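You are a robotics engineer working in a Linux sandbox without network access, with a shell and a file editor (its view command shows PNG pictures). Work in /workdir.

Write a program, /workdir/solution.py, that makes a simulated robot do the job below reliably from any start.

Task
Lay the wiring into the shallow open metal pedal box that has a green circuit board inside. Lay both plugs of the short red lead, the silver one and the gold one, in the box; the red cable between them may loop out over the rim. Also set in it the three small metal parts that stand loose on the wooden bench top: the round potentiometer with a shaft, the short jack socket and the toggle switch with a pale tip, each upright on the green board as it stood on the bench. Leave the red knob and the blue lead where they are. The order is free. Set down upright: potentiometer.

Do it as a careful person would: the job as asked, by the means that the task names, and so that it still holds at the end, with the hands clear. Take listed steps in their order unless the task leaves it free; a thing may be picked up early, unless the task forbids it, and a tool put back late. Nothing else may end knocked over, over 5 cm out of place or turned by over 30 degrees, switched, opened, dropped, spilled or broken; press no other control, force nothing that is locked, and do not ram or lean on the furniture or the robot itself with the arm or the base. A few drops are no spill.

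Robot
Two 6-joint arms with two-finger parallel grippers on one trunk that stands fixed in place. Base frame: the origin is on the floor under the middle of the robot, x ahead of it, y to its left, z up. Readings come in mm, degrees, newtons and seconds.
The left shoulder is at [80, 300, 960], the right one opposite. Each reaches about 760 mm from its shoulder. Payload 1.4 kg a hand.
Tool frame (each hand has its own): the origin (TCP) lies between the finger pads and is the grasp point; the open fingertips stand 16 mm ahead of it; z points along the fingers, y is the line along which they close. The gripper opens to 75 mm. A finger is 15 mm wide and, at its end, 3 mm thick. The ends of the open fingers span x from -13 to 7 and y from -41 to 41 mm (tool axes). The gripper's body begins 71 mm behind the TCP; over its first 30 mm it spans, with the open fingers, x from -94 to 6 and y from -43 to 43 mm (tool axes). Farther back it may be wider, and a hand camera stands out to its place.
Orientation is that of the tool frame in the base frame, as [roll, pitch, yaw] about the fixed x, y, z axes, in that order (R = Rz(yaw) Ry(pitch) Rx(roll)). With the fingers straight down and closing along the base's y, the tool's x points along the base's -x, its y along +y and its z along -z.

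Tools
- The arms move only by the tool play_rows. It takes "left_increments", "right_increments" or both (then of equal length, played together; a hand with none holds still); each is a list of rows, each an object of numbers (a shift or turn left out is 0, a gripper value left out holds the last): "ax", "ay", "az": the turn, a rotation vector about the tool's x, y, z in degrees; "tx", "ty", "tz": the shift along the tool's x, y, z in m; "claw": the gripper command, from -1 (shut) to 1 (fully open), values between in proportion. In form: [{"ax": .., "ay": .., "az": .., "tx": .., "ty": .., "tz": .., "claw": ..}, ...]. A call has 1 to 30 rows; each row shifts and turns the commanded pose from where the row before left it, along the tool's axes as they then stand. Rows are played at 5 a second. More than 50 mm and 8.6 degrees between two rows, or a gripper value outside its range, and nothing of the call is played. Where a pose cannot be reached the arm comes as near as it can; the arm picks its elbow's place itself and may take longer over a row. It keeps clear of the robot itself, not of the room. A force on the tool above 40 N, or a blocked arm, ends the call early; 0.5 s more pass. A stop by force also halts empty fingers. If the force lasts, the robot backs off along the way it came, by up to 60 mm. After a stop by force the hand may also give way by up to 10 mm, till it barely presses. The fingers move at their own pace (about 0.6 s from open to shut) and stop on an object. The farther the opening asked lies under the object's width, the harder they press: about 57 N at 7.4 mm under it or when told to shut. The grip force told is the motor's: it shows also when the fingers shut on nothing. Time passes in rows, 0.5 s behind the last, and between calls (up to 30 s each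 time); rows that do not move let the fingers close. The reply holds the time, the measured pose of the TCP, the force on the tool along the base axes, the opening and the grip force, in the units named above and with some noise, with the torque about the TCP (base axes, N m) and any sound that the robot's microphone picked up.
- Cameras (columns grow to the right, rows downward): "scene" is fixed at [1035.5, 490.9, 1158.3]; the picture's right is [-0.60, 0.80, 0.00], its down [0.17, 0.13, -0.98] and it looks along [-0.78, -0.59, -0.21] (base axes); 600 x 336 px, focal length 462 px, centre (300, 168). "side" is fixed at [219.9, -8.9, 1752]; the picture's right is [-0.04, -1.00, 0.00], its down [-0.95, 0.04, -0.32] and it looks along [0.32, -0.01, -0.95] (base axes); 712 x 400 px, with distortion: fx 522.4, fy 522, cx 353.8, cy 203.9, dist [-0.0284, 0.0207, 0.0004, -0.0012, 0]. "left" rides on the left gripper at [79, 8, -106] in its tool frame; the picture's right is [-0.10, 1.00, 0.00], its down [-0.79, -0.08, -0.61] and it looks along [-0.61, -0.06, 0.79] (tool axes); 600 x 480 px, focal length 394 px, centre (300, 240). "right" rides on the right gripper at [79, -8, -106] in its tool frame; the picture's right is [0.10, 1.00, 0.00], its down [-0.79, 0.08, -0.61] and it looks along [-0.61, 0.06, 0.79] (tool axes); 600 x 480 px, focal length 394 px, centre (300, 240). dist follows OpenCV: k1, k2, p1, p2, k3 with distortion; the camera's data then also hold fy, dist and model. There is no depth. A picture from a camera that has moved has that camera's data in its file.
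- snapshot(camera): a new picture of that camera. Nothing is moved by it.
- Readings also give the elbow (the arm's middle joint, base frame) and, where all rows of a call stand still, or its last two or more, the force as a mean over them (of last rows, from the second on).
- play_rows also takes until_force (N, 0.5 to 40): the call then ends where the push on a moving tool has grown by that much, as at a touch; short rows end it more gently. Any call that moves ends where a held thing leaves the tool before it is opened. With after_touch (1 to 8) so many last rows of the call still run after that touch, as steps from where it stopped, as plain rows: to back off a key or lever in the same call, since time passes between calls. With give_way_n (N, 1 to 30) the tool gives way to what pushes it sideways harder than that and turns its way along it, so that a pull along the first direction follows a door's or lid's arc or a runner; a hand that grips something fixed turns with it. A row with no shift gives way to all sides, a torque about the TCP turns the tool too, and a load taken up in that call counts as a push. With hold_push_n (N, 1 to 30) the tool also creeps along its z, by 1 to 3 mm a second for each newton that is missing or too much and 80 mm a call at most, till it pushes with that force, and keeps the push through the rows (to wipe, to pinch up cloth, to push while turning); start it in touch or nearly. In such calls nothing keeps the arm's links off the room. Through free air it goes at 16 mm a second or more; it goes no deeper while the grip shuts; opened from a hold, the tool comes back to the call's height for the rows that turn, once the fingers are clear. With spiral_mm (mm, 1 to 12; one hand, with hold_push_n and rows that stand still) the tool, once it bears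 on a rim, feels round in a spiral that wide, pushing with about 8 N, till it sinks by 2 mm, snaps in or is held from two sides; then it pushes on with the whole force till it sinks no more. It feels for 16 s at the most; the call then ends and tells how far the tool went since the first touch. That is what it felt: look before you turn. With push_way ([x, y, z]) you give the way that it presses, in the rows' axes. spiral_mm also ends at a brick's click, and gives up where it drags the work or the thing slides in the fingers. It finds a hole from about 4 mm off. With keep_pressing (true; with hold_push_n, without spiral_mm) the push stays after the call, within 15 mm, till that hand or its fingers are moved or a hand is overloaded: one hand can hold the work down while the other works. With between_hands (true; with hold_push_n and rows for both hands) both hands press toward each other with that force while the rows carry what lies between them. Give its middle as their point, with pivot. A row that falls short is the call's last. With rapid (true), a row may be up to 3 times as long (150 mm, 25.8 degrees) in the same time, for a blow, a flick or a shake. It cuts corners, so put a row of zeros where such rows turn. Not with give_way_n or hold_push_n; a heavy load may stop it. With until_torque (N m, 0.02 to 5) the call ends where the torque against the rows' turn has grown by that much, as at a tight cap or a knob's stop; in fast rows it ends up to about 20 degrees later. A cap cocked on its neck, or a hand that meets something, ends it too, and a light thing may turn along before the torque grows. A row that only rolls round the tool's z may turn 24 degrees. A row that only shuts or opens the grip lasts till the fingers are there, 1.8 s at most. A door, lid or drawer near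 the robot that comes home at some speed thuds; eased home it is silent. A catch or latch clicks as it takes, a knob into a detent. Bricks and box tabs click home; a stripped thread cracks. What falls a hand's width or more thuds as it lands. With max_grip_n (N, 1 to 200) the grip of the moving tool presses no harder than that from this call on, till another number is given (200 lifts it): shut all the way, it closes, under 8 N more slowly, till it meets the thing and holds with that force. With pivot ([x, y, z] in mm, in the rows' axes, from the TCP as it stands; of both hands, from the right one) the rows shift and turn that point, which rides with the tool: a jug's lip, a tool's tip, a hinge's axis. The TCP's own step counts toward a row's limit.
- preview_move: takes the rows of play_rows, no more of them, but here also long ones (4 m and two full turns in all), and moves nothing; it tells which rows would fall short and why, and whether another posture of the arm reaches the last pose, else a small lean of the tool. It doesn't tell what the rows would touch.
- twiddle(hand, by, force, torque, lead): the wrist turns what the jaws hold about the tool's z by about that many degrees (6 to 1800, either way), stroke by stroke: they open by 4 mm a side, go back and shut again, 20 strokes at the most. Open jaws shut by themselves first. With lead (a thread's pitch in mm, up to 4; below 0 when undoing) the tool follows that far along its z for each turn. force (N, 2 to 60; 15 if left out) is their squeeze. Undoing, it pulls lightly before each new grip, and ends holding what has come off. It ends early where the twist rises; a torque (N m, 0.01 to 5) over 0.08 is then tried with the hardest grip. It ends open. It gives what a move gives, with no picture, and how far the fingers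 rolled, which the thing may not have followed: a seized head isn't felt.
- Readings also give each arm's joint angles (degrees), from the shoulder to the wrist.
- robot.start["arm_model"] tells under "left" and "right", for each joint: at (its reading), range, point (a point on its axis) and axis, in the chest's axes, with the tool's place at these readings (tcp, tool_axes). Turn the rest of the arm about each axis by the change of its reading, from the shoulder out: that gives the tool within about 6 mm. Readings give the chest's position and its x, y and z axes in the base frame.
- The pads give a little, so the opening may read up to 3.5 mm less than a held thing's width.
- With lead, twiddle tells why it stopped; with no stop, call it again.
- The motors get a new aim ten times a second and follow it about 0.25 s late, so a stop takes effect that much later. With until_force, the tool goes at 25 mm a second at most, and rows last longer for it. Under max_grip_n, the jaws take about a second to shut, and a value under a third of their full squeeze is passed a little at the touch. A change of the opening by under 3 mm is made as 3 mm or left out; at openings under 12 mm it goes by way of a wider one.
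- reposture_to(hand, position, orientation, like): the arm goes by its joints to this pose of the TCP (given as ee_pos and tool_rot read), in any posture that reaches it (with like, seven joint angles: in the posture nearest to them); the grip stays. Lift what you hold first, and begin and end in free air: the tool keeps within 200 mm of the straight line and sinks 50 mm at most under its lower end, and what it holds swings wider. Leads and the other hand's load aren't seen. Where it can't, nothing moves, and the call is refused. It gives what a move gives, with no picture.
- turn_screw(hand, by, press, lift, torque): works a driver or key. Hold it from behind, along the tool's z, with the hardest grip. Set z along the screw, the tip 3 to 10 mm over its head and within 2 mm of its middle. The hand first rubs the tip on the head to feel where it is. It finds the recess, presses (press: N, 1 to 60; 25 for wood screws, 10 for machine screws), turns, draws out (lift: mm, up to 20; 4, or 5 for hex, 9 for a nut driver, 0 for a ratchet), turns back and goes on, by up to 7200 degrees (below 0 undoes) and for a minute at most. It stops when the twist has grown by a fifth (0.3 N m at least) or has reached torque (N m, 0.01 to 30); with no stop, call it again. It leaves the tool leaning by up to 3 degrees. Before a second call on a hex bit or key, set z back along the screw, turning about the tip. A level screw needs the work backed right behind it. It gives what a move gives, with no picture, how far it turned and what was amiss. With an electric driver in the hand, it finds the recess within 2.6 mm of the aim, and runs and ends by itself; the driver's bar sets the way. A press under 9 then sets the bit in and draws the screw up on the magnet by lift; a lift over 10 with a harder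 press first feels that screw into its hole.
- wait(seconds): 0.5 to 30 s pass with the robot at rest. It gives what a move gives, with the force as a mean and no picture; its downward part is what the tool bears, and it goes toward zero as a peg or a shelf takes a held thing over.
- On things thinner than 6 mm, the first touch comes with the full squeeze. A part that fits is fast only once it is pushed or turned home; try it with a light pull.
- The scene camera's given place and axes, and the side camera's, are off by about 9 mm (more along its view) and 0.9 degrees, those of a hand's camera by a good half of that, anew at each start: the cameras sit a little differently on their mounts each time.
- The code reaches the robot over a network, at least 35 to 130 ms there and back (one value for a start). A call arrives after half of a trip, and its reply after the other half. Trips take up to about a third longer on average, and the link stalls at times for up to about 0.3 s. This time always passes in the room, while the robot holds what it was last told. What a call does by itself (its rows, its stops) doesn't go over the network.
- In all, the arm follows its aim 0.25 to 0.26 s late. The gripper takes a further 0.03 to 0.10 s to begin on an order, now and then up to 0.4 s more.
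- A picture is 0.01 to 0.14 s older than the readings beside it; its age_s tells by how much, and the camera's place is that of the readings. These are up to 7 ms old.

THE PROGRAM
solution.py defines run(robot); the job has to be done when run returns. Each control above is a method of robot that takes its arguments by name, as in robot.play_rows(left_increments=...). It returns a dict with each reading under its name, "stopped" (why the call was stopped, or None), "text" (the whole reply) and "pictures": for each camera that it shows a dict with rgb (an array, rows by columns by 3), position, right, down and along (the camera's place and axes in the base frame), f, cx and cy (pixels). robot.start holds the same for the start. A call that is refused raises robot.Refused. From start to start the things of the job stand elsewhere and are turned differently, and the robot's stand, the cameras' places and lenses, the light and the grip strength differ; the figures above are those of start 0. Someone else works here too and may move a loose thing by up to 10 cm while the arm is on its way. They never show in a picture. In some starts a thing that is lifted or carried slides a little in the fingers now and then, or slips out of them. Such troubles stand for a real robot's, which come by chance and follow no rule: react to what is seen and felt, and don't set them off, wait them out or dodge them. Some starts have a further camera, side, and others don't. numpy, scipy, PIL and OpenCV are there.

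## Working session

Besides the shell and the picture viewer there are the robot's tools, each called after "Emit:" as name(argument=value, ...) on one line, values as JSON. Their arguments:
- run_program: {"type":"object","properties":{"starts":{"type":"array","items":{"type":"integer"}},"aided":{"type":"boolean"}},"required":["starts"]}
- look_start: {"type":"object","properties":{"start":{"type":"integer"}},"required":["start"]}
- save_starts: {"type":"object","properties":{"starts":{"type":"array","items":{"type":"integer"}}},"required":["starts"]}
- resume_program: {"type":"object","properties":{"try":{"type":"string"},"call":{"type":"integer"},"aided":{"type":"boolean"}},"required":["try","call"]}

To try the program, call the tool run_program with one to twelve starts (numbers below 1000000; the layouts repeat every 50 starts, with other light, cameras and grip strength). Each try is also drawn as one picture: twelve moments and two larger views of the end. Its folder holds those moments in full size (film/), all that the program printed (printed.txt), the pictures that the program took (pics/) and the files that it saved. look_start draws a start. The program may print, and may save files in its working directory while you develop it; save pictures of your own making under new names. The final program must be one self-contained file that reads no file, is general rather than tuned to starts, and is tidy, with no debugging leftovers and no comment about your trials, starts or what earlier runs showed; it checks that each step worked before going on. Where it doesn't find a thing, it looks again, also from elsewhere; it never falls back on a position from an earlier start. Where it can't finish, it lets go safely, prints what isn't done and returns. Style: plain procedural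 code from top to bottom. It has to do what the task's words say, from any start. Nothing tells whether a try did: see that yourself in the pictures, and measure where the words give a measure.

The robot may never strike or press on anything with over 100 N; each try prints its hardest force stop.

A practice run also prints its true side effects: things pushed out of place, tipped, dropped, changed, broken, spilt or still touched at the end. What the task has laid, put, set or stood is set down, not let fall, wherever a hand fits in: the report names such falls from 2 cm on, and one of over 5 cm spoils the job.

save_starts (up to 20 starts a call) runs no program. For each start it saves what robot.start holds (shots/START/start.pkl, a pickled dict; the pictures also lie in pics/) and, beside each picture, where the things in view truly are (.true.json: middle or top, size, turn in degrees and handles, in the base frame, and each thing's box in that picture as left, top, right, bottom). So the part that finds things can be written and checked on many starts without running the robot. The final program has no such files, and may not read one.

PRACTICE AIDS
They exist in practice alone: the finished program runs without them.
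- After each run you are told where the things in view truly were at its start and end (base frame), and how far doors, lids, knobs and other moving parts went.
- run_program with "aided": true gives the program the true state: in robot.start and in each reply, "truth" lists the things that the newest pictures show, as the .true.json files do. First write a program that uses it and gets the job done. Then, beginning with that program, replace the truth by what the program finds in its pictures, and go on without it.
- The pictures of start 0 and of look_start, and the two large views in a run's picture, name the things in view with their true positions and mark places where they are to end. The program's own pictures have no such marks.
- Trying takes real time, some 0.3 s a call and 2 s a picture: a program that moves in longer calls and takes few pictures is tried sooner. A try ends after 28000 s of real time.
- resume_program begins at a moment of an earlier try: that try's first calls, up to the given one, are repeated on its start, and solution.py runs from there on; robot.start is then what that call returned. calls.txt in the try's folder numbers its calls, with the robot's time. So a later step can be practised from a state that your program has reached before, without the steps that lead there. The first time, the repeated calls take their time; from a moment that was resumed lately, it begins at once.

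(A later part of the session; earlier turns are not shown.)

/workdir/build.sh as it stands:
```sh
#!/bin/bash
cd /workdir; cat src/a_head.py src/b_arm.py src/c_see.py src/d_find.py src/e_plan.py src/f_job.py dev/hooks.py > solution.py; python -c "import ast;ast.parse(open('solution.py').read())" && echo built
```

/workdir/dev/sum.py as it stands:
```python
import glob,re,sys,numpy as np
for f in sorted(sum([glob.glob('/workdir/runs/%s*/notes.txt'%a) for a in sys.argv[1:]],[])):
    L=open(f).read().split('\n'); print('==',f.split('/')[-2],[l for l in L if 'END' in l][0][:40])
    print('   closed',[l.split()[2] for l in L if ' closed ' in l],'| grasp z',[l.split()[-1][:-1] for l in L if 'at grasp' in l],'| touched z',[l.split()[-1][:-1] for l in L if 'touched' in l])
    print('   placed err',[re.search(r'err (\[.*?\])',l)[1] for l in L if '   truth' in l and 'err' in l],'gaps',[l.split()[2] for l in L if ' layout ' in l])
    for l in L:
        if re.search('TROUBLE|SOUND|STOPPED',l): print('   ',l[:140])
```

```bash
cd /workdir && cat src/f_job.py; cat dev/hooks.py dev/wobble.py
```

```text
# ---------------------------------------------------------------- looking for things

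def locate(robot, hand, name, place):
    """Look closely around a place, from other sides if need be; tell whether the thing is there."""
    hints = []
    for swivel in (0, 25, -25):
        target = np.r_[place[:2], BENCH + 10]
        if look_pose(hand, target, 200, swivel) is None:
            continue
        view = look_at(robot, hand, target, 200, swivel)
        if over_box(target) > -70:
            follow_box(view)
        p, u, score = search(view, name, place, 160)
        note('locate', name, swivel, p, u, round(score, 2), err(robot, name, p, u))
        if score > 0.5 or score > 0.33 and any(norm(p - hint) < 8 for hint in hints):
            SEEN[name] = p, u
            return True
        if score > 0.25:
            place = p
            hints.append(p)
    return False


def find(robot, hand, name, also=()):
    """Find a thing where it was last seen, else by looking over the bench, noting others on the way."""
    if name in SEEN and locate(robot, hand, name, SEEN[name][0]):
        return
    missing = [other for other in also if other not in SEEN and other != name] + [name]
    places = [[x, y * SIDE[hand], BENCH] for y in (200, 20, 340, -140) for x in (420, 630)]
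    for place in [WORLD["box"][0] + [0, 170 * SIDE[hand], 0]] + places:
        view = look_at(robot, hand, place, 300)
        for other, (p, _, score) in [(other, search(view, other, place, 220)) for other in missing]:
            note('survey', place, other, p, round(score, 2), err(robot, other, p, _))
            if score > 0.25 and locate(robot, hand, other, p):
                missing.remove(other)
        if not missing:
            return
    if name in missing:
        raise Trouble(f"the {name} is not to be found")


def track(robot, hand, name):
    """Measure a thing again from close by; gives the score of the match."""
    p, u, score = refine(look(robot, hand), name, *SEEN[name], (2.5, 2.5, 2), (4, 4, 5) if name in PLUGS else (0, 0, 0))
    note('track', name, p - SEEN[name][0], round(score, 2), err(robot, name, p, u))
    if score > 0.3:
        SEEN[name] = p, u
    return score


def green_fits(view):
    """Whether the green in a view lies where the board is taken to be."""
    p, R = WORLD["box"]
    grid = np.mgrid[-64:65:2, -52:53:2, :1].reshape(3, -1).T + UP * BOARD[2]
    green, inset = sample(view["green"], project(view, p + grid @ R.T)), (BOARD - abs(grid))[:, :2].min(1)
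    return green[inset > 0].mean() > 0.1 and green[inset < -4].sum() < 0.075 * green[inset > 0].sum()


def content_shifts(view):
    """How far the things in the box are off their known places, for those that show close to them."""
    found = [(SEEN[name][0], *refine(view, name, *SEEN[name], (2, 2, 1), (0, 0, 0))) for name in PLACED]
    return [p - known for known, p, _, score in found if score > 0.4 and norm(p - known) < 9]


def follow_box(view):
    """Take over the box's place from a view, moving its contents and goals along; tell whether it shows."""
    p0, R0 = WORLD["box"]
    p, R, count = fit_board(view, p0, R0)
    note('box', count, green_fits(view), p + R[:, 2] * BOARD[2] - p0 - UP * BOARD[2], np.degrees(unrot(R @ R0.T)))
    if count < 30:
        if shifts := content_shifts(view):
            p, R = p0 + np.mean(shifts, 0), R0
        elif green_fits(view):
            return True
        elif box := find_board(view, 36):
            p, R = box
        else:
            return False
    p, R = np.r_[(p + R[:, 2] * BOARD[2])[:2], BENCH], turn(heading(R[:, 0]))
    for poses in (SEEN, GOAL):
        for name, (place, axis) in poses.items():
            if over_box(place) > 0:
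                poses[name] = p + R @ R0.T @ (place - p0), R @ R0.T @ axis
    WORLD["box"] = p, R
    return True


def is_in_place(name):
    p, u = SEEN[name]
    if name in PLUGS:
        return over_box(p + np.outer([-44, 18], u)).min() > 0
    return over_box(p) > 9 and u[2] > 0.95


def inspect_box(robot, hand):
    """Check that the box and all that was put in it are still there; what is not has to be done again."""
    unseen, box_seen = list(PLACED), False
    for swivel, distance in ((0, 215), (25, 200), (-25, 200), (0, 300)):
        view = look_at(robot, hand, WORLD["box"][0] + UP * BOARD[2], distance, swivel)
        box_seen |= follow_box(view)
        for name in list(unseen):
            p, u, score = search(view, name, SEEN[name][0], 20)
            note('inspect', name, swivel, None if p is None else p - SEEN[name][0], round(score, 2), err(robot, name, p, u))
            if score > 0.38:
                SEEN[name] = p, u
                unseen.remove(name)
        if box_seen and not unseen:
            break
    PLACED[:] = [name for name in PLACED if name not in unseen and is_in_place(name)]


# ---------------------------------------------------------------- handling

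def approach(robot, hand, name, tilt):
    """Bring the open fingers over a thing that keeps its place; gives their axes."""
    _, R, width = plan_grasp(hand, name, tilt)
    for attempt in range(5):
        before = grip_point(name)
        hover = above(hand, before - R @ pad(name), R, 38)
        travel(robot, hand, *hover, width, pace=20)
        note('grasp', name, 'tilt', round(tilt), round(angle_between(R[:, 2], -UP)), 'az', round(heading(R[:, 2])), 'w', width, 'lean', round(np.degrees(np.arcsin(R[2, 1]))), 'cost', _)
        if track(robot, hand, name) > 0.3:
            if norm(grip_point(name) - before) < 5:
                return R
        else:
            find(robot, hand, name)
            if norm(grip_point(name) - before) < 7:
                travel(robot, hand, *hover, width, pace=20)
                return R
            _, R, width = plan_grasp(hand, name, tilt)
    raise Trouble(f"the {name} does not keep still")


def pick_up(robot, hand, name, tilt):
    R = approach(robot, hand, name, tilt)
    GRIPS[name].append((R[:, 1], THINGS[name]["grip"]))
    for attempt in range(3):
        target = grip_point(name) - R @ pad(name)
        if attempt:
            glide(robot, hand, np.r_[target[:2], true_pose(hand)[0][2] + 14], R, pace=5)
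        glide(robot, hand, target, R, pace=5)
        settle(robot, hand, target, 1.5, 1.2)
        note('at grasp', true_pose(hand)[0] - target)
        if track(robot, hand, name) < 0.12:
            raise Trouble(f"the {name} is not between the fingers")
        miss = grip_point(name) - R @ pad(name) - true_pose(hand)[0]
        if norm(miss[:2]) < 3.5 and abs(miss[2]) < 3 + 8 * abs(R[2, 1]):
            break
    if norm(miss) > 7:
        raise Trouble(f"the fingers do not get down to the {name}")
    set_fingers(robot, hand, 0, max_grip_n=40 if name in PLUGS else 30)
    p, R = true_pose(hand)
    axis = unit((SEEN[name][1] @ R) * [1, 0, 1])
    ARM[hand]["load"] = name, ((grip_point(name) - p) @ R) * [1, 0, 1] - axis * THINGS[name]["grip"], axis
    note('closed', ARM[hand]["width"], ARM[hand]["load"][1])
    if abs(ARM[hand]["width"] - THINGS[name]["width"]) > 4.2:
        let_go(robot, hand)
        raise Trouble(f"the fingers got no proper hold of the {name}")
    rise(robot, hand, 8)
    check_grip(hand)


def is_holding(hand):
    return ARM[hand]["load"] is not None and ARM[hand]["width"] > 2


def check_grip(hand):
    if not is_holding(hand):
        raise Trouble(f"the {ARM[hand]['load'][0]} is not in the fingers")


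def measure_load(view):
    """See how the thing sits in the fingers; a match that does not lie between them is ignored."""
    hand = view["hand"]
    name, origin, axis = ARM[hand]["load"]
    p, R = true_pose(hand, view["q"])
    seen, u, score = refine(view, name, p + R @ origin, R @ axis, (1.5, 1.5, 4), (3, 3, 3))
    note('load', name, 1, seen - p - R @ origin, u, round(angle_between(u, R @ axis)), round(score, 2), ARM[hand]["width"], err(None, name, seen, u))
    origin, axis = (seen - p) @ R, u @ R
    if score > 0.2 and (abs(origin + axis * THINGS[name]["grip"] - pad(name)) < [12, 3.5, 12]).all():
        ARM[hand]["load"] = name, origin, axis


def touch_down(robot, hand, p):
    """Lower the hand onto a position, or until what it holds bears on something."""
    sinking = True
    for step in range(25):
        miss = p - true_pose(hand)[0]
        if miss[2] > -1.5 or not sinking and strain(hand) > 10.5:
            return
        sideways = np.clip(0.6 * miss[:2], -2, 2) * (abs(miss[:2]) > 1) * sinking
        nudge(robot, hand, np.r_[sideways, np.clip(0.8 * miss[2], -4, -2)])
        sinking = p[2] - true_pose(hand)[0][2] > miss[2] + 0.7


def set_down(robot, hand):
    """Carry the load to its goal and let go of it there."""
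    name = ARM[hand]["load"][0]
    target, R = plan_release(hand, *ARM[hand]["load"], *GOAL[name])
    for attempt in range(3):
        travel(robot, hand, *above(hand, target, R, 18), pace=12)
        check_grip(hand)
        view, before = look(robot, hand), target
        measure_load(view)
        if over_box(GOAL[name][0]) > 0 and not follow_box(view):
            travel(robot, hand, *above(hand, target, R, 40), pace=12)
            if not follow_box(look(robot, hand)):
                raise Trouble("the box is no longer where it was")
        target, R = plan_release(hand, *ARM[hand]["load"], *GOAL[name])
        if norm(target - before) < 7:
            break
    note('release', name, 'tilt', round(angle_between(R[:, 2], -UP)), 'az', round(heading(R[:, 2])), 'miss', round(angle_between(R @ ARM[hand]["load"][2], GOAL[name][1])))
    glide(robot, hand, target + UP * 10, R, pace=5)
    settle(robot, hand, target + UP * 10, 1.2, 5)
    glide(robot, hand, target + UP * 3, R, pace=3)
    touch_down(robot, hand, target)
    check_grip(hand)
    note('touched', true_pose(hand)[0] - target)
    measure_load(look(robot, hand))  # dev
    note('   truth', err(robot, name, *GOAL[name]))
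    if true_pose(hand)[0][2] > target[2] + 6:
        rise(robot, hand, 12)
        raise Trouble(f"something is in the way of the {name}")
    let_go(robot, hand)
    SEEN[name] = GOAL[name]


def let_go(robot, hand):
    """Open the fingers and lift them off; if they jam as they open, they stop spreading first."""
    arm = ARM[hand]
    width = max(arm["width"] + 12, 16)
    set_fingers(robot, hand, width)
    note('opened', arm["width"] - width)
    if arm["width"] < width - 1.5:
        set_fingers(robot, hand, arm["width"] - 0.7)
    arm["load"] = None
    rise(robot, hand, 27)


def recover(robot, hand):
    """After trouble, put back what is still held, note where a lost thing fell, and lift the hand clear."""
    arm = ARM[hand]
    if is_holding(hand):
        name = arm["load"][0]
        GOAL[name] = SEEN[name]
        if tried(set_down, robot, hand):
            return
    if arm["load"]:
        name, origin, axis = arm["load"]
        p, R = true_pose(hand)
        SEEN[name] = np.r_[(p + R @ origin)[:2], SEEN[name][0][2]], SEEN[name][1]
        if is_holding(hand):
            tried(touch_down, robot, hand, p - UP * 100)
        let_go(robot, hand)
    else:
        rise(robot, hand, 27)


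# ---------------------------------------------------------------- the job

def tried(step, *arguments):
    """Run a step; tell whether it worked, and print why if it did not."""
    try:
        step(*arguments)
        return True
    except Trouble as trouble:
        print("Trouble:", trouble)
        note('TROUBLE', trouble)
        return False


def start_up(robot):
    for hand in SIDE:
        set_up_arm(hand, robot.start)
        make_view(hand, robot.start["pictures"][hand])
    for hand in SIDE:
        p, R = true_pose(hand)
        glide(robot, hand, p + [-30, 0, 90], R, pace=25)
        park(robot, hand)
    calibrate(robot, "right")
    park(robot, "right")
    calibrate(robot, "left")


def put_in(robot, hand, name):
    """Put a thing in the box, unless it is found there in a place that leaves room for the rest."""
    find(robot, hand, name, PARTS[::-1] if name in PARTS else PLUGS[::-1])
    if name in PLUGS:
        choose_grip(hand, name)
    layout, gap = plan_layout(name)
    if not is_in_place(name) or plan_layout()[1] < min(gap - 4, 0):
        GOAL[name] = layout[name]
        note('layout', round(gap, 1), layout[name][0], round(heading(layout[name][1])))
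        pick_up(robot, hand, name, plan_tilt(hand, name, *GOAL[name]))
        set_down(robot, hand)
    PLACED.append(name)


def choose_hand(name):
    """The left hand takes the parts and the right one the plugs, unless a thing lies too far from it."""
    hand = "left" if name in PARTS else "right"
    if name not in SEEN:
        return hand
    return min(SIDE, key=lambda other: max(norm((SEEN[name][0] - ARM[other]["base"])[:2]), 655) - (other == hand))


def run(robot):
    tries = dict.fromkeys(THINGS, 5 if tried(start_up, robot) else 0)
    hand = "left"
    while waiting := [name for name in THINGS if name not in PLACED and tries[name]]:
        name = waiting[0]
        tries[name] -= 1
        if hand != choose_hand(name):
            tried(park, robot, hand)
            hand = choose_hand(name)
        note('=====', name, robot.t, robot.n)
        if not tried(put_in, robot, hand, name):
            tried(recover, robot, hand)
        tried(inspect_box, robot, hand)
    tried(park, robot, hand)
    for name in THINGS:
        print(f"The {name} is in the box." if name in PLACED else f"Not done: the {name} is not in the box.")


# ---- dev hooks
import pickle, time, sys
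LOG=[]
def note(*a):
    with open('notes.txt','a') as f: print('[%d]'%(len(LOG)-1),*[round(float(x),2) if isinstance(x,(float,np.floating)) else x for x in a],file=f)
np.set_printoptions(precision=1,suppress=True,linewidth=200)
NAMES={'jack':'spare jack','potentiometer':'potentiometer','toggle':'spare toggle','silver plug':'red lead silver plug','gold plug':'red lead gold plug'}
class Spy:
    def __init__(s,r): s.r=r; s.start=r.start; s.Refused=r.Refused; s.truth=r.start.get('truth'); s.n=0; s.t=0; s.box=None
    def __getattr__(s,k):
        f=getattr(s.r,k)
        def g(**kw):
            r=f(**kw); s.n+=1; s.t=r.get('t',s.t)
            if k=='snapshot' and r.get('truth'):
                s.truth=r['truth']
                for t in s.truth:
                    if t['name']=='open pedal chassis': s.box=t
            if k=='snapshot' and kw['camera'] in ARM:
                h=kw['camera']; pic=dict(r['pictures'][h]); pic['png']=cv2.imencode('.png',pic.pop('rgb'))[1]
                fr=sys._getframe(1); tags=[]
                while fr and len(tags)<5: tags.append(fr.f_code.co_name); fr=fr.f_back
                LOG.append(dict(h=h,pic=pic,n=s.n,t=s.t,truth=r.get('truth'),box=s.box,arm={a:([] if a=="sightings" else b) for a,b in ARM[h].items()},world=pickle.loads(pickle.dumps({a:b for a,b in WORLD.items() if a!='patterns'})),seen=dict(SEEN),placed=list(PLACED),tag=tags))
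            if k=='play_rows':
                if 'sound' in r['text']: note('SOUND',[l for l in r['text'].split('\n') if 'sound' in l])
                if r['stopped']: note('STOPPED',s.n,r['stopped'])
            return r
        return g
SPY=[]
def err(robot,name,p,u):
    robot=SPY[0]
    T={t['name']:t for t in robot.truth or []}; t=T.get(NAMES[name]); b=robot.box
    if t is None or b is None or p is None: return ''
    bp,R=WORLD['box']; c=bp+R@turn(-b['yaw'])@(np.array(t['centre'])-b['centre']+[0,0,20])
    mid=p+u*{'jack':8,'potentiometer':15,'toggle':20}.get(name,-12)
    return '| err %s tilt %s yaw %s'%(mid-c,t.get('tilt'),t.get('yaw'))
PLAYS=[]
_play=play
def play(robot,hand,poses,width=None,**o):
    q0=ARM[hand]['q']; c0=joints(hand,*ARM[hand]['command'])
    try: _play(robot,hand,poses,width,**o)
    finally: PLAYS.append(dict(h=hand,n=robot.n,q0=q0,c0=c0,cmd=np.array([joints(hand,*x) for x in poses]),q1=ARM[hand]['q'],width=ARM[hand]['width'],load=ARM[hand]['load'],who=[sys._getframe(i).f_code.co_name for i in (1,2,3)]))
_run=run
def run(robot):
    robot=Spy(robot); SPY.append(robot); t0=time.process_time()
    try: _run(robot)
    finally:
        note('END',robot.t,robot.n,'cpu',time.process_time()-t0,PLACED); pickle.dump(LOG,open('log.pkl','wb')); pickle.dump(PLAYS,open('plays.pkl','wb'))

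# ---- dev: picture shift while the hand comes to rest
def look(robot,hand):
    pics=[]
    for k in range(3):
        pics.append(robot.r.snapshot(camera=hand)['pictures'][hand]); r=robot.wait(seconds=0.5)
    take_readings(hand,r)
    pics.append(robot.snapshot(camera=hand)['pictures'][hand])
    g=[cv2.cvtColor(p['rgb'],cv2.COLOR_RGB2GRAY).astype(np.float32)[:200] for p in pics]
    w=cv2.createHanningWindow(g[0].shape[::-1],cv2.CV_32F)
    x=PLAYS[-1]
    note('wobble',sys._getframe(1).f_code.co_name,sys._getframe(2).f_code.co_name,len(x['cmd']),np.round(np.degrees(x['q1']-x['q0'])),*[np.array(cv2.phaseCorrelate(a.copy(),b.copy(),w)[0]) for a,b in zip(g,g[1:])],round(angle_between(np.array(pics[0]['along']),np.array(pics[-1]['along']))*6.9,1))
    return make_view(hand,pics[-1])
```

```bash
cd /workdir && grep -h wobble runs/032_start70/notes.txt | head -70; echo; grep "opened\| grip \|TROUBLE" runs/032*/notes.txt; python dev/sum.py 032
```

```text
[0] wobble look_at <genexpr> 16 [ 48. -46. -56.  12.  -3.  -6.] [-0.  -0.1] [-0.1 -0.1] [-0.  -0.1] 0.0
[1] wobble look_at calibrate 7 [ -2. -15.  -7. -20.   2.  -1.] [-0.   0.9] [0.1 0.1] [0.  0.2] 0.0
[2] wobble look_at calibrate 8 [-7. -2. -8. 10. 17. 28.] [ 0.1 -0. ] [0. 0.] [ 0.1 -0. ] 3.1
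[3] wobble look_at calibrate 14 [ 12.  -1.  -1.   1. -32. -53.] [-0.1 -0.1] [-0.1 -0.1] [-0.1 -0.1] 0.0
[4] wobble look_at calibrate 8 [-6.  5.  5. -1. 16. 26.] [-1.2 -0.3] [0.1 0. ] [0.1 0. ] 3.6
[5] wobble look_at <genexpr> 17 [-47. -50. -60.   9.   3.   6.] [ 0.1 -0.1] [ 0.1 -0.1] [ 0.1 -0. ] 0.0
[6] wobble look_at calibrate 6 [  0. -16. -13.  -9.  -2.  -2.] [-0.8 -9. ] [-0.1 -0. ] [-0.2 -0. ] 4.7
[7] wobble look_at calibrate 8 [-6.  5.  8. -1. 16. 26.] [ 1.3 -0.5] [ 0.1 -0.3] [ 0.1 -0.3] 3.9
[8] wobble look_at calibrate 14 [ 12.   1.  -0.  -1. -33. -54.] [-0.1  0.1] [-0.1  0.1] [-0.1  0.1] 0.0
[9] wobble look_at calibrate 8 [-6.  4.  4.  1. 16. 26.] [ 0.1 -0.1] [ 0.1 -0.1] [ 0.1 -0.1] 4.9
[10] wobble look_at find 8 [16.  2. -3. 17.  0.  1.] [ 0.  -0.4] [ 0.  -0.1] [-0.  -0.1] 0.0
[11] wobble look_at locate 6 [  1. -12.  -8. -17.  -0.  -0.] [-0.2 -0. ] [-0.2 -0.1] [-0.1 -0. ] 2.6
[12] wobble look_at locate 5 [-5.  7.  9. 12. -0.  0.] [ 0.1 -0.1] [ 0.1 -0. ] [ 0.1 -0. ] 0.0
[13] wobble look_at locate 9 [ 20.  -6.  -7. -13.  -0.  -1.] [-0.1 -0.1] [-0.1 -0.1] [-0.2 -0.1] 0.0
[14] wobble track approach 7 [  0.  -2.  16. -30.  -0.   0.] [-0.2 -0. ] [-0.2 -0. ] [-0.1 -0. ] 0.0
[15] wobble track pick_up 7 [-0. -2.  2. -1.  0.  0.] [ 0. -0.] [-0.  0.] [-0. -0.] 0.0
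[16] wobble set_down put_in 33 [-28.  11.  12.  -1.  -0.  -0.] [ 0.2 -0.1] [ 0.2 -0.1] [ 0.2 -0.1] 0.0
[17] wobble set_down put_in 3 [-0. -0.  0. -0.  0.  0.] [0.2 0. ] [0.2 0. ] [0.2 0. ] 0.0
[18] wobble look_at inspect_box 5 [ -3. -13. -35.  37.  -1.   0.] [ -1.7 -26.4] [ 0.2 -0.3] [ 0.2 -0.3] 0.0
[19] wobble look_at locate 7 [11.  9. 10. 11. -0. -0.] [-0.1 -0. ] [-0.1 -0. ] [-0.2 -0. ] 2.8
[20] wobble track approach 7 [  0.  14.  41. -50.   0.   0.] [-0.1  0.1] [-0.2  0.1] [-0.2  0. ] 5.2
[21] wobble track pick_up 10 [-0. -4.  0. -0.  0.  0.] [0.1 0.1] [0.1 0.1] [0.  0.1] 3.8
[22] wobble set_down put_in 17 [-11. -11. -25.  14.  -0.  -0.] [0.2 0.1] [0.2 0.1] [0.1 0.1] 0.0
[23] wobble set_down put_in 5 [-0. -0.  2. -2.  0. -0.] [0.1 0.1] [0.1 0.1] [0.1 0.1] 0.0
[24] wobble look_at inspect_box 4 [  0. -11. -27.  25.  -0.   0.] [ -3.1 -35.9] [ 0.  -0.3] [ 0.1 -0.3] 4.7
[25] wobble look_at locate 8 [17. -1.  0. -0. -0. -0.] [-0.  4.] [-0.1  0. ] [-0.1 -0. ] 0.0
[26] wobble track approach 6 [ -0.   4.  21. -33.   0.   0.] [ 0.  -0.1] [-0. -0.] [-0. -0.] 0.0
[27] wobble track pick_up 3 [-0.  0.  0. -0.  0.  0.] [-0.2  0. ] [-0.1  0.1] [-0.2  0. ] 0.0
[28] wobble set_down put_in 27 [-20.  13.  16.  -3.  -0.   0.] [0.2 0.4] [0.2 0.3] [0.2 0.4] 0.0
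[29] wobble set_down put_in 3 [-0. -0.  0.  0. -0. -0.] [ 0.1 -0. ] [ 0.1 -0. ] [ 0.1 -0. ] 6.5
[30] wobble look_at inspect_box 5 [  4. -17. -38.  37.  -0.   0.] [ -1.  -11.5] [ 0.  -0.4] [ 0.1 -0.4] 2.1
[31] wobble look_at find 13 [ 29. -56. -69.  20.  -3.  -6.] [-0.1  0.3] [-0.1  0.1] [-0.1  0.1] 0.0
[32] wobble look_at locate 4 [ 6. -3.  4. -3. -0. -0.] [-0.   0.1] [-0.1  0.1] [-0.1  0.2] 0.0
[33] wobble look_at find 8 [-4. 28. 31.  3.  0.  0.] [0. 0.] [-0.1  0.1] [ 0. -0.] 3.2
[34] wobble look_at locate 7 [ -3. -30. -36.   2.   0.   0.] [ 0.1 -0. ] [ 0.  -0.1] [ 0.1 -0. ] 0.0
[35] wobble track approach 11 [ 11.  22.  64. -75. -17. -18.] [-0.1  0. ] [-0.1  0.1] [-0.1  0. ] 0.0
[36] wobble track pick_up 3 [ 0. -0.  0.  0. -0. -0.] [-0. -0.] [-0.1  0. ] [0. 0.] 2.6
[37] wobble set_down put_in 21 [  8. -23. -44.  16.  18.  33.] [-0.7 -1.4] [-0.2 -0.2] [-0.1 -0.1] 0.0
[38] wobble set_down put_in 3 [ 0. -0.  1. -1. -0. -0.] [-0. -0.] [-0.  0.] [-0. -0.] 4.5
[39] wobble look_at inspect_box 8 [ -2.  -6. -30.  44.  -1. -15.] [0.1 0.2] [0.1 0.2] [0.1 0.2] 3.5
[40] wobble look_at locate 9 [-18.   8.   9.  18.   0.  -0.] [ 0.1 -0. ] [0.1 0.1] [0. 0.] 1.3
[41] wobble look_at locate 8 [-2.  6.  9. -5.  7. 26.] [0. 0.] [-0. -0.] [0.1 0. ] 0.0
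[42] wobble look_at locate 14 [  4.   1.   2.  -1. -13. -52.] [-0.1 -2.2] [ 0.1 -0.2] [ 0.  -0.2] 0.0
[43] wobble look_at find 8 [ -1.  -2. -11.   4.   7.  26.] [0.1 0. ] [0.1 0. ] [0. 0.] 5.6
[44] wobble look_at locate 7 [ 10.  -5.   3. -24.   0.   0.] [-0.1  3.9] [-0.1  0. ] [-0.  0.] 0.0
[45] wobble track approach 9 [ -9. -12.   2. -24.  31.  -1.] [ 0.5 -0.4] [0.2 0.1] [0.2 0.1] 5.7
[46] wobble track pick_up 3 [-0. -0.  0. -0. -0. -0.] [0. 0.] [ 0.1 -0. ] [-0. -0.] 5.5
[47] wobble track pick_up 3 [-0. -0.  0. -0.  0.  0.] [ 0.  -0.1] [ 0. -0.] [-0.  0.] 0.0
[48] wobble track pick_up 3 [-0.  0.  1. -1.  1. -0.] [-0.   0.1] [-0.1 -0. ] [-0. -0.] 0.0
[49] wobble look_at inspect_box 9 [ 16.  10.  -8.  31. -33.   1.] [-0.1 -0.4] [ 0.  -0.3] [-0.  -0.3] 5.4
[50] wobble look_at locate 4 [-6.  4. 10. -8. -0.  0.] [0.1 1. ] [ 0. -0.] [ 0.1 -0. ] 4.4
[51] wobble track approach 9 [ -9. -18. -10. -20.  34.   2.] [0.2 0.2] [0.2 0.2] [0.1 0.2] 0.0
[52] wobble track pick_up 3 [ 0. -0. -1.  1. -0. -0.] [-0.  0.] [ 0. -0.] [-0.  0.] 0.0
[53] wobble track pick_up 3 [ 0. -0. -0.  0. -0.  0.] [0. 0.] [-0.  0.] [-0. -0.] 0.0
[54] wobble set_down put_in 12 [ 13.  21.  31. -18. -35.  -2.] [-0.2 -0. ] [-0.1  0. ] [-0.1 -0. ] 0.0
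[55] wobble set_down put_in 3 [ 0. -0.  1. -1.  0. -0.] [0.1 0. ] [ 0. -0.] [0.1 0. ] 1.8
[56] wobble look_at inspect_box 7 [  1. -13. -42.  51.   4.   3.] [-0.1 -0.1] [-0.1 -0.1] [-0.1 -0.1] 0.7

runs/032_start129/notes.txt:[21] opened 0.0
runs/032_start129/notes.txt:[27] opened 0.0
runs/032_start129/notes.txt:[33] opened 0.0
runs/032_start129/notes.txt:[39] grip silver plug {2: 0.9, -7: 3.6, -14: 5.8, 11: 3.5, -36: 12.6}
runs/032_start129/notes.txt:[43] opened -0.2
runs/032_start129/notes.txt:[45] grip gold plug {2: 47.4, -7: 53.2, -14: 36.6, 11: 48.1, -36: 12.7}
runs/032_start129/notes.txt:[50] opened 0.0
runs/032_start70/notes.txt:[17] opened 0.0
runs/032_start70/notes.txt:[23] opened 0.0
runs/032_start70/notes.txt:[29] opened 0.0
runs/032_start70/notes.txt:[34] grip silver plug {2: 0.8, -7: 3.5, -14: 5.6, 11: 3.6, -36: 12.4}
runs/032_start70/notes.txt:[38] opened -0.1
runs/032_start70/notes.txt:[44] grip gold plug {2: 25.7, -7: 25.1, -14: 26.5, 11: 28.9, -36: 27.9}
runs/032_start70/notes.txt:[48] TROUBLE the fingers do not get down to the gold plug
runs/032_start70/notes.txt:[50] grip gold plug {2: 28.1, -7: 36.0, -14: 30.7, 11: 30.9, -36: 29.1}
runs/032_start70/notes.txt:[55] opened 0.1
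runs/032_start71/notes.txt:[20] opened -0.1
runs/032_start71/notes.txt:[26] opened -0.1
runs/032_start71/notes.txt:[32] opened -0.1
runs/032_start71/notes.txt:[37] grip silver plug {2: 0.7, -7: 3.4, -14: 5.5, 11: 3.5, -36: 12.1}
runs/032_start71/notes.txt:[41] opened -0.1
runs/032_start71/notes.txt:[43] grip gold plug {2: 8.9, -7: 9.1, -14: 9.3, 11: 15.4, -36: 12.2}
runs/032_start71/notes.txt:[49] opened 0.3
== 032_start129 [51] END 444.5 312 cpu 29.11 ['jack', 'p
   closed ['7.8', '4.6', '6.2', '14.1', '4.8'] | grasp z ['1.1', '-0.4', '', '0.1', '0.6'] | touched z ['-0.2', '0.2', '', '1.3', '0.9']
   placed err ['[ 1.7 -0.9 -0.5]', '[ 0.6  0.5 -0.5]', '[ 3.  -3.2 -2.5]', '[ 1.9 -3.7 -2. ]', '[ 0.8  0.4 -1. ]'] gaps ['5.3', '4.8', '4.9', '0.9', '2.0']
== 032_start70 [56] END 480.8 352 cpu 33.07 ['jack', 'p
   closed ['7.6', '4.9', '6.5', '14.0', '13.3'] | grasp z ['0.4', '0.9', '', '-0.7', '5.2', '5.5', '7.6', '4.6', '4.2'] | touched z ['0.5', '0.2', '1.5', '0.3', '-0.3']
   placed err ['[ 2.  -0.1 -2.5]', '[ 3.4 -0.2 -2.5]', '[ 2.6 -0.8 -2.5]', '[0.7 1.3 0. ]', '[ 0.9 -1.5  1. ]'] gaps ['4.5', '4.6', '1.2', '0.8', '0.7', '1.2']
    [48] TROUBLE the fingers do not get down to the gold plug
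== 032_start71 [50] END 422.8 304 cpu 29.0 ['jack', 'po
   closed ['7.9', '4.7', '6.8', '13.7', '13.7'] | grasp z ['0.7', '0.2', '-0.1', '-0.2', '23.7', '5.1'] | touched z ['0.9', '0.8', '1.6', '0.5', '0.3']
   placed err ['[ 0.2 -0.7 -0.5]', '[-0.2 -3.1 -0.5]', '[ 0.5  2.2 -0.5]', '[ 2.7 -0.3  0. ]', '[ 0.8 -0.   0. ]'] gaps ['3.6', '3.7', '0.9', '0.8', '-2.6']
```

```bash
cd /workdir && grep -v wobble runs/032_start70/notes.txt | sed -n '/gold plug 3/,$p' | tail -50; echo; grep -v wobble runs/032_start129/notes.txt | tail -22; cat dev/show.py; python dev/show.py 032_start70 3 600 44 45 46 48 51 53
```

```text
[39] ===== gold plug 338.4 243
[40] locate gold plug 0 None None 0 
[41] locate gold plug 25 None None 0 
[42] locate gold plug -25 None None 0 
[43] survey [ 571.9 -171.4  860. ] gold plug [634.1 -45.6 863.8] 0.68 | err [ 2.2  0.3 -4.8] tilt 88 yaw -59.0
[44] box 40 True [-2.7  1.8 -1.1] [0.  0.2 0.2]
[44] locate gold plug 0 [629.1 -44.7 867.3] [0.6 0.8 0. ] 0.69 | err [-0.3 -0.8 -1.1] tilt 88 yaw -59.0
[44] grip gold plug {2: 25.7, -7: 25.1, -14: 26.5, 11: 28.9, -36: 27.9}
[44] layout 0.7 [590.5 -11.6 896. ] 28
[44] grasp gold plug tilt 40 49 az 59 w 30 lean 24 cost 22.42
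[45] track gold plug [ 1.  -0.5  0.5] 0.48 | err [ 0.7 -1.3 -0.6] tilt 88 yaw -59.0
[45] at grasp [1.7 1.2 5.2]
[46] track gold plug [-1.3 -1.2 -0.4] 0.38 | err [-0.6 -2.5 -0.9] tilt 88 yaw -59.0
[46] at grasp [-0.1  1.5  5.5]
[47] track gold plug [-1.2 -1.6 -3.2] 0.5 | err [-2.3 -3.6 -2.3] tilt 88 yaw -59.0
[47] at grasp [-1.8 -0.1  7.6]
[48] track gold plug [-1.3  0.8 -0.2] 0.49 | err [-3.5 -2.9 -2.4] tilt 88 yaw -59.0
[48] TROUBLE the fingers do not get down to the gold plug
[49] box 32 True [ 0.  -0.1  0.3] [-0.1 -0.2 -0. ]
[49] inspect jack 0 [ 1.1  0.8 -0. ] 0.39 | err [ 0.4  1.1 -0.6] tilt 0 yaw -177.0
[49] inspect potentiometer 0 [0.6 0.1 0.1] 0.51 | err [ 0.  -0.  -0.5] tilt 0 yaw -174.0
[49] inspect toggle 0 [ 0.7 -0.1  0. ] 0.61 | err [ 0.2 -0.  -0.2] tilt 0 yaw -57.0
[49] inspect silver plug 0 [0.6 0.4 0.3] 0.54 | err [ 1.7  1.5 -1.9] tilt 92 yaw -25.0
[49] ===== gold plug 411.2 301
[50] box 44 True [ 0.8 -2.  -0.3] [ 0.   0.2 -0.2]
[50] locate gold plug 0 [629.8 -47.1 868.1] [0.6 0.8 0. ] 0.69 | err [-0.3 -0.9 -0.2] tilt 88 yaw -59.0
[50] grip gold plug {2: 28.1, -7: 36.0, -14: 30.7, 11: 30.9, -36: 29.1}
[50] layout 1.2 [586.8 -15.8 896. ] 26
[50] grasp gold plug tilt 42 51 az 61 w 30 lean 24 cost 27.44
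[51] track gold plug [0.1 1.6 0.1] 0.46 | err [-0.1  0.7 -0.3] tilt 88 yaw -59.0
[51] at grasp [1.7 1.2 4.6]
[52] track gold plug [-2.5  0.3  0.3] 0.54 | err [-2.7  1.   0.1] tilt 88 yaw -59.0
[52] at grasp [-0.6  0.5  4.2]
[53] track gold plug [ 0.2  1.3 -0.4] 0.41 | err [-2.4  2.3 -0.3] tilt 88 yaw -59.0
[53] closed 13.3 [ 6.1 -0.  15.2]
[54] load gold plug 1 [ 0.8  0.3 -0.8] [ 0.9  0.5 -0. ] 3 0.53 13.3 | err [-3.   1.2  0.6] tilt 89 yaw 124.0
[54] box 10 True [-6.7 -5.4  3. ] [-1.  -0.1 -5. ]
[54] release gold plug tilt 50 az 25 miss 1
[54] touched [-1.4 -0.7 -0.3]
[55] load gold plug 1 [ 0.   0.3 -2.5] [ 0.9  0.5 -0.1] 6 0.42 13.1 | err [-0.4 -2.6 -1.3] tilt 89 yaw 120.0
[55]    truth | err [ 0.9 -1.5  1. ] tilt 89 yaw 120.0
[55] opened 0.1
[56] box 31 True [ 1.9 -0.2 -0.5] [-0.   0.1  0.2]
[56] inspect jack 0 [-0.7 -1.1 -0.2] 0.4 | err [-0.3  0.  -0.8] tilt 0 yaw -177.0
[56] inspect potentiometer 0 [ 0.2  0.4 -0.7] 0.53 | err [ 0.2  0.4 -1.2] tilt 0 yaw -174.0
[56] inspect toggle 0 [ 0.7  0.8 -1.4] 0.57 | err [ 0.9  0.7 -1.7] tilt 0 yaw -57.0
[56] inspect silver plug 0 [-5.5  1.4 -0.2] 0.44 | err [-0.3 -0.5 -0.4] tilt 90 yaw 128.0
[56] inspect gold plug 0 [ 0.2  1.5 -1.3] 0.62 | err [-0.2 -0.3 -1.1] tilt 90 yaw 111.0
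[56] END 480.8 352 cpu 33.07 ['jack', 'potentiometer', 'toggle', 'silver plug', 'gold plug']

[45] layout 2.0 [564.4 -19.1 896. ] 26
[45] grasp gold plug tilt 40 38 az 42 w 28.5 lean 0 cost 1.27
[46] track gold plug [1.6 5.9 0.9] 0.42 | err [-2.2 -0.4  0.4] tilt 88 yaw -58.0
[46] grasp gold plug tilt 40 38 az 42 w 28.5 lean 0 cost 1.27
[47] track gold plug [ 2.8  2.  -1.3] 0.5 | err [ 0.6  1.6 -1. ] tilt 88 yaw -58.0
[47] at grasp [-0.1  0.6  0.6]
[48] track gold plug [ 0.3  0.8 -0.8] 0.38 | err [ 1.   2.2 -1.9] tilt 88 yaw -58.0
[48] closed 4.8 [-26.5  -0.   35.3]
[49] load gold plug 1 [ 1.7  0.7 -0.2] [0.9 0.4 0. ] 1 0.13 4.8 | err [1.7 2.6 0.3] tilt 88 yaw -72.0
[49] box 23 True [1.1 1.  1.1] [1.2 0.4 1. ]
[49] release gold plug tilt 36 az 25 miss 2
[49] touched [-0.7  0.1  0.9]
[50] load gold plug 1 [ 1.2 -0.5  1.3] [ 0.9  0.4 -0. ] 1 0.19 4.6 | err [ 0.7 -0.4  0.6] tilt 90 yaw -64.0
[50]    truth | err [ 0.8  0.4 -1. ] tilt 90 yaw -64.0
[50] opened 0.0
[51] box 28 True [-0.9 -0.1  0.3] [-0.5 -0.3 -0.5]
[51] inspect jack 0 [-1.7  0.2  0.2] 0.48 | err [ 1.6 -0.9 -0.7] tilt 0 yaw -146.0
[51] inspect potentiometer 0 [ 0.2 -1.2  0. ] 0.44 | err [ 1.  -0.8 -0.4] tilt 0 yaw -100.0
[51] inspect toggle 0 [-0.2 -1.9  0.5] 0.55 | err [ 0.7 -0.5 -0.7] tilt 0 yaw 173.0
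[51] inspect silver plug 0 [-5.   6.3  0.1] 0.66 | err [ 2.8  0.3 -1.9] tilt 93 yaw 115.0
[51] inspect gold plug 0 [ 0.9  0.4 -1.1] 0.66 | err [ 1.4 -0.7 -0.9] tilt 90 yaw 113.0
[51] END 444.5 312 cpu 29.11 ['jack', 'potentiometer', 'toggle', 'silver plug', 'gold plug']
# show.py run cols size idx...   (crops around the fingertips for low views, around the box for inspections)
exec(open('/workdir/dev/off.py').read())
L=load(sys.argv[1]); cols=int(sys.argv[2]); size=int(sys.argv[3]); ims=[]
for a in sys.argv[4:]:
    half=None
    if ':' in a: a,half=a.split(':'); half=int(half)
    e=L[int(a)]; v=view_of(e); p,R=true_pose(e['h'],v['q'])
    if half==0: im=cv2.resize(v['raw'][::-1,::-1,::-1],(size,size))
    elif 'inspect_box' in e['tag'] or 'calibrate' in e['tag']: im=crop(v,WORLD['box'][0]+UP*30,half or 150,size)
    elif 'look_at' in e['tag']: im=crop(v,v['eye']+v['R']@R.T.dot(R)@np.linalg.inv(v['axes'])@[-0.34,0,0.94]*200,half or 200,size)
    else: im=crop(v,p+R@[0,0,8]-UP*12,half or 130,size)
    ims.append(label(im,'%s %s t%.0f'%(a,e['tag'][1] if e['tag'][1]!='look_at' else e['tag'][2],e['t'])))
sheet(ims,cols)
```

View /workdir/m.png

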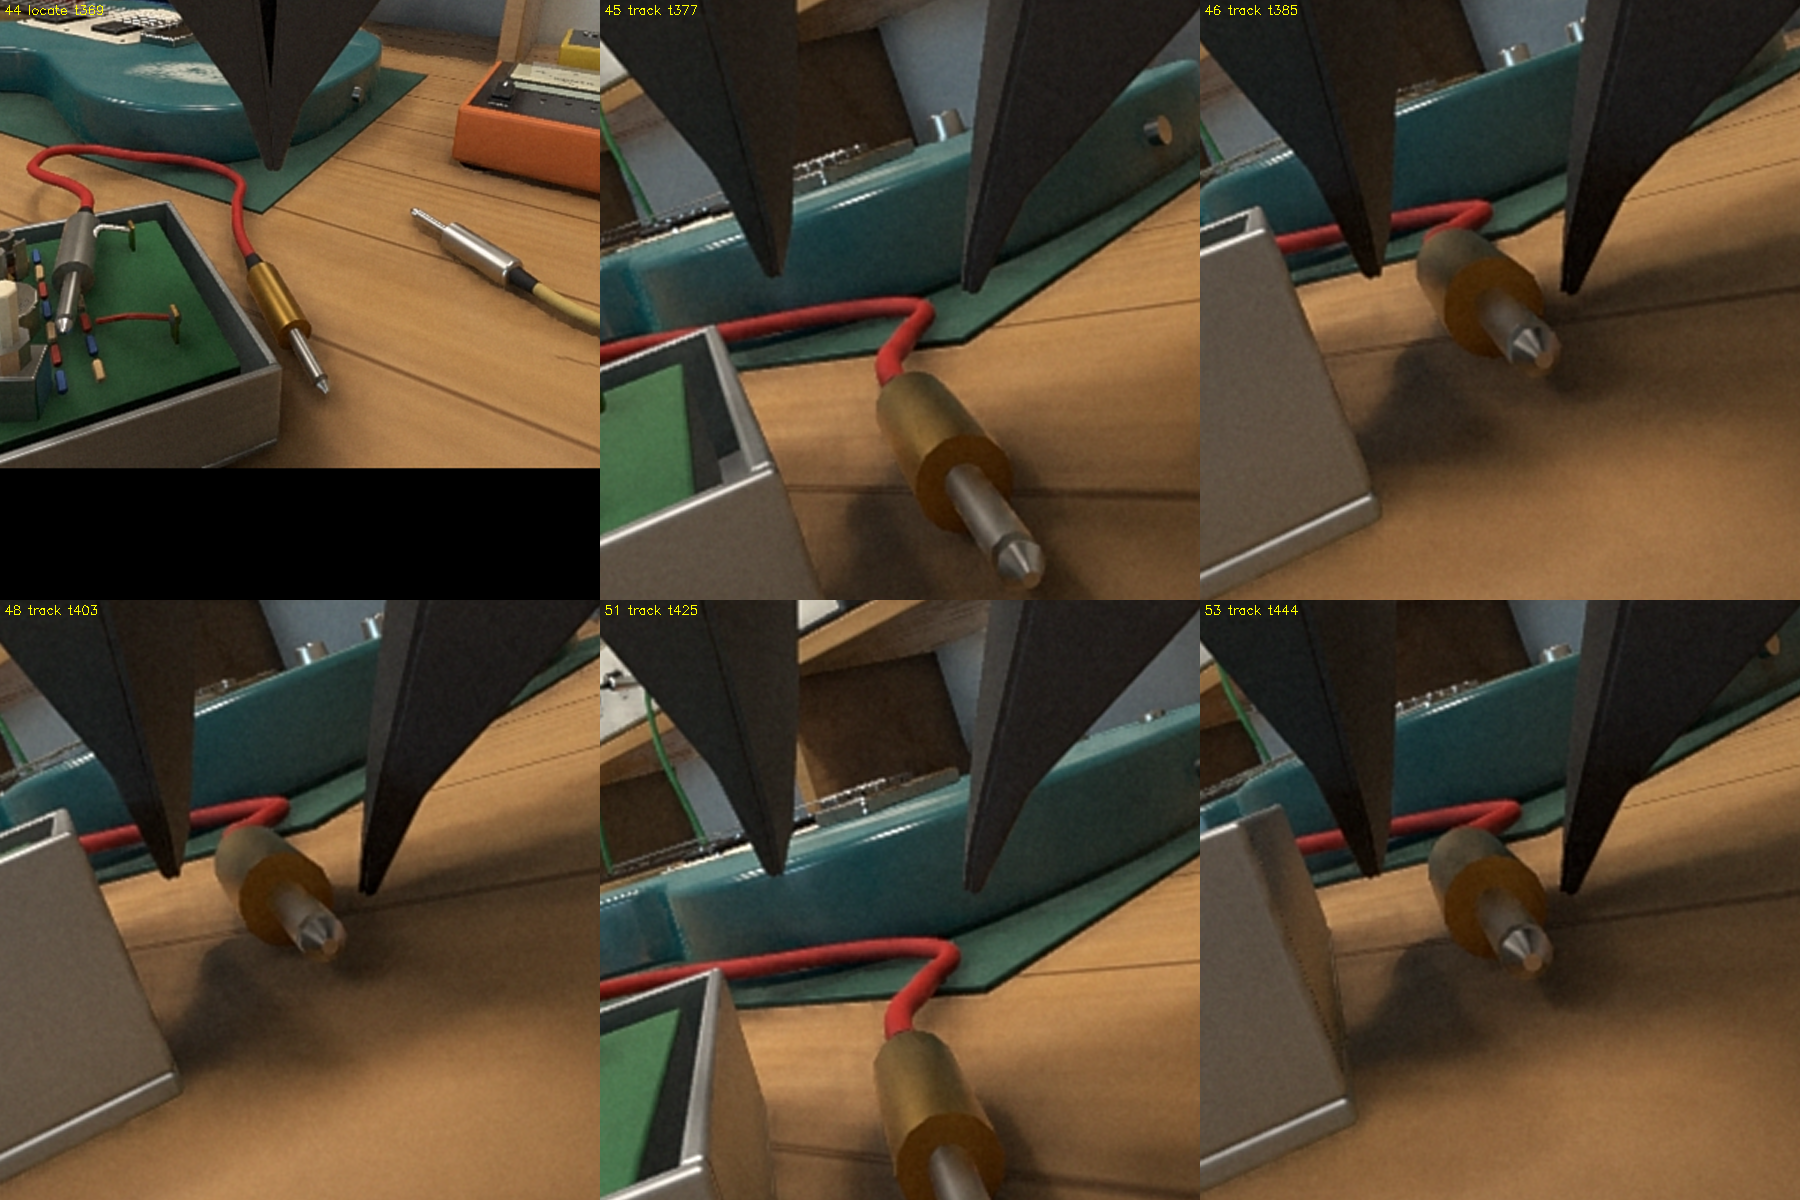

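```bash
cd /workdir && ./build.sh && cp -r src src_032
```

```text
built
```

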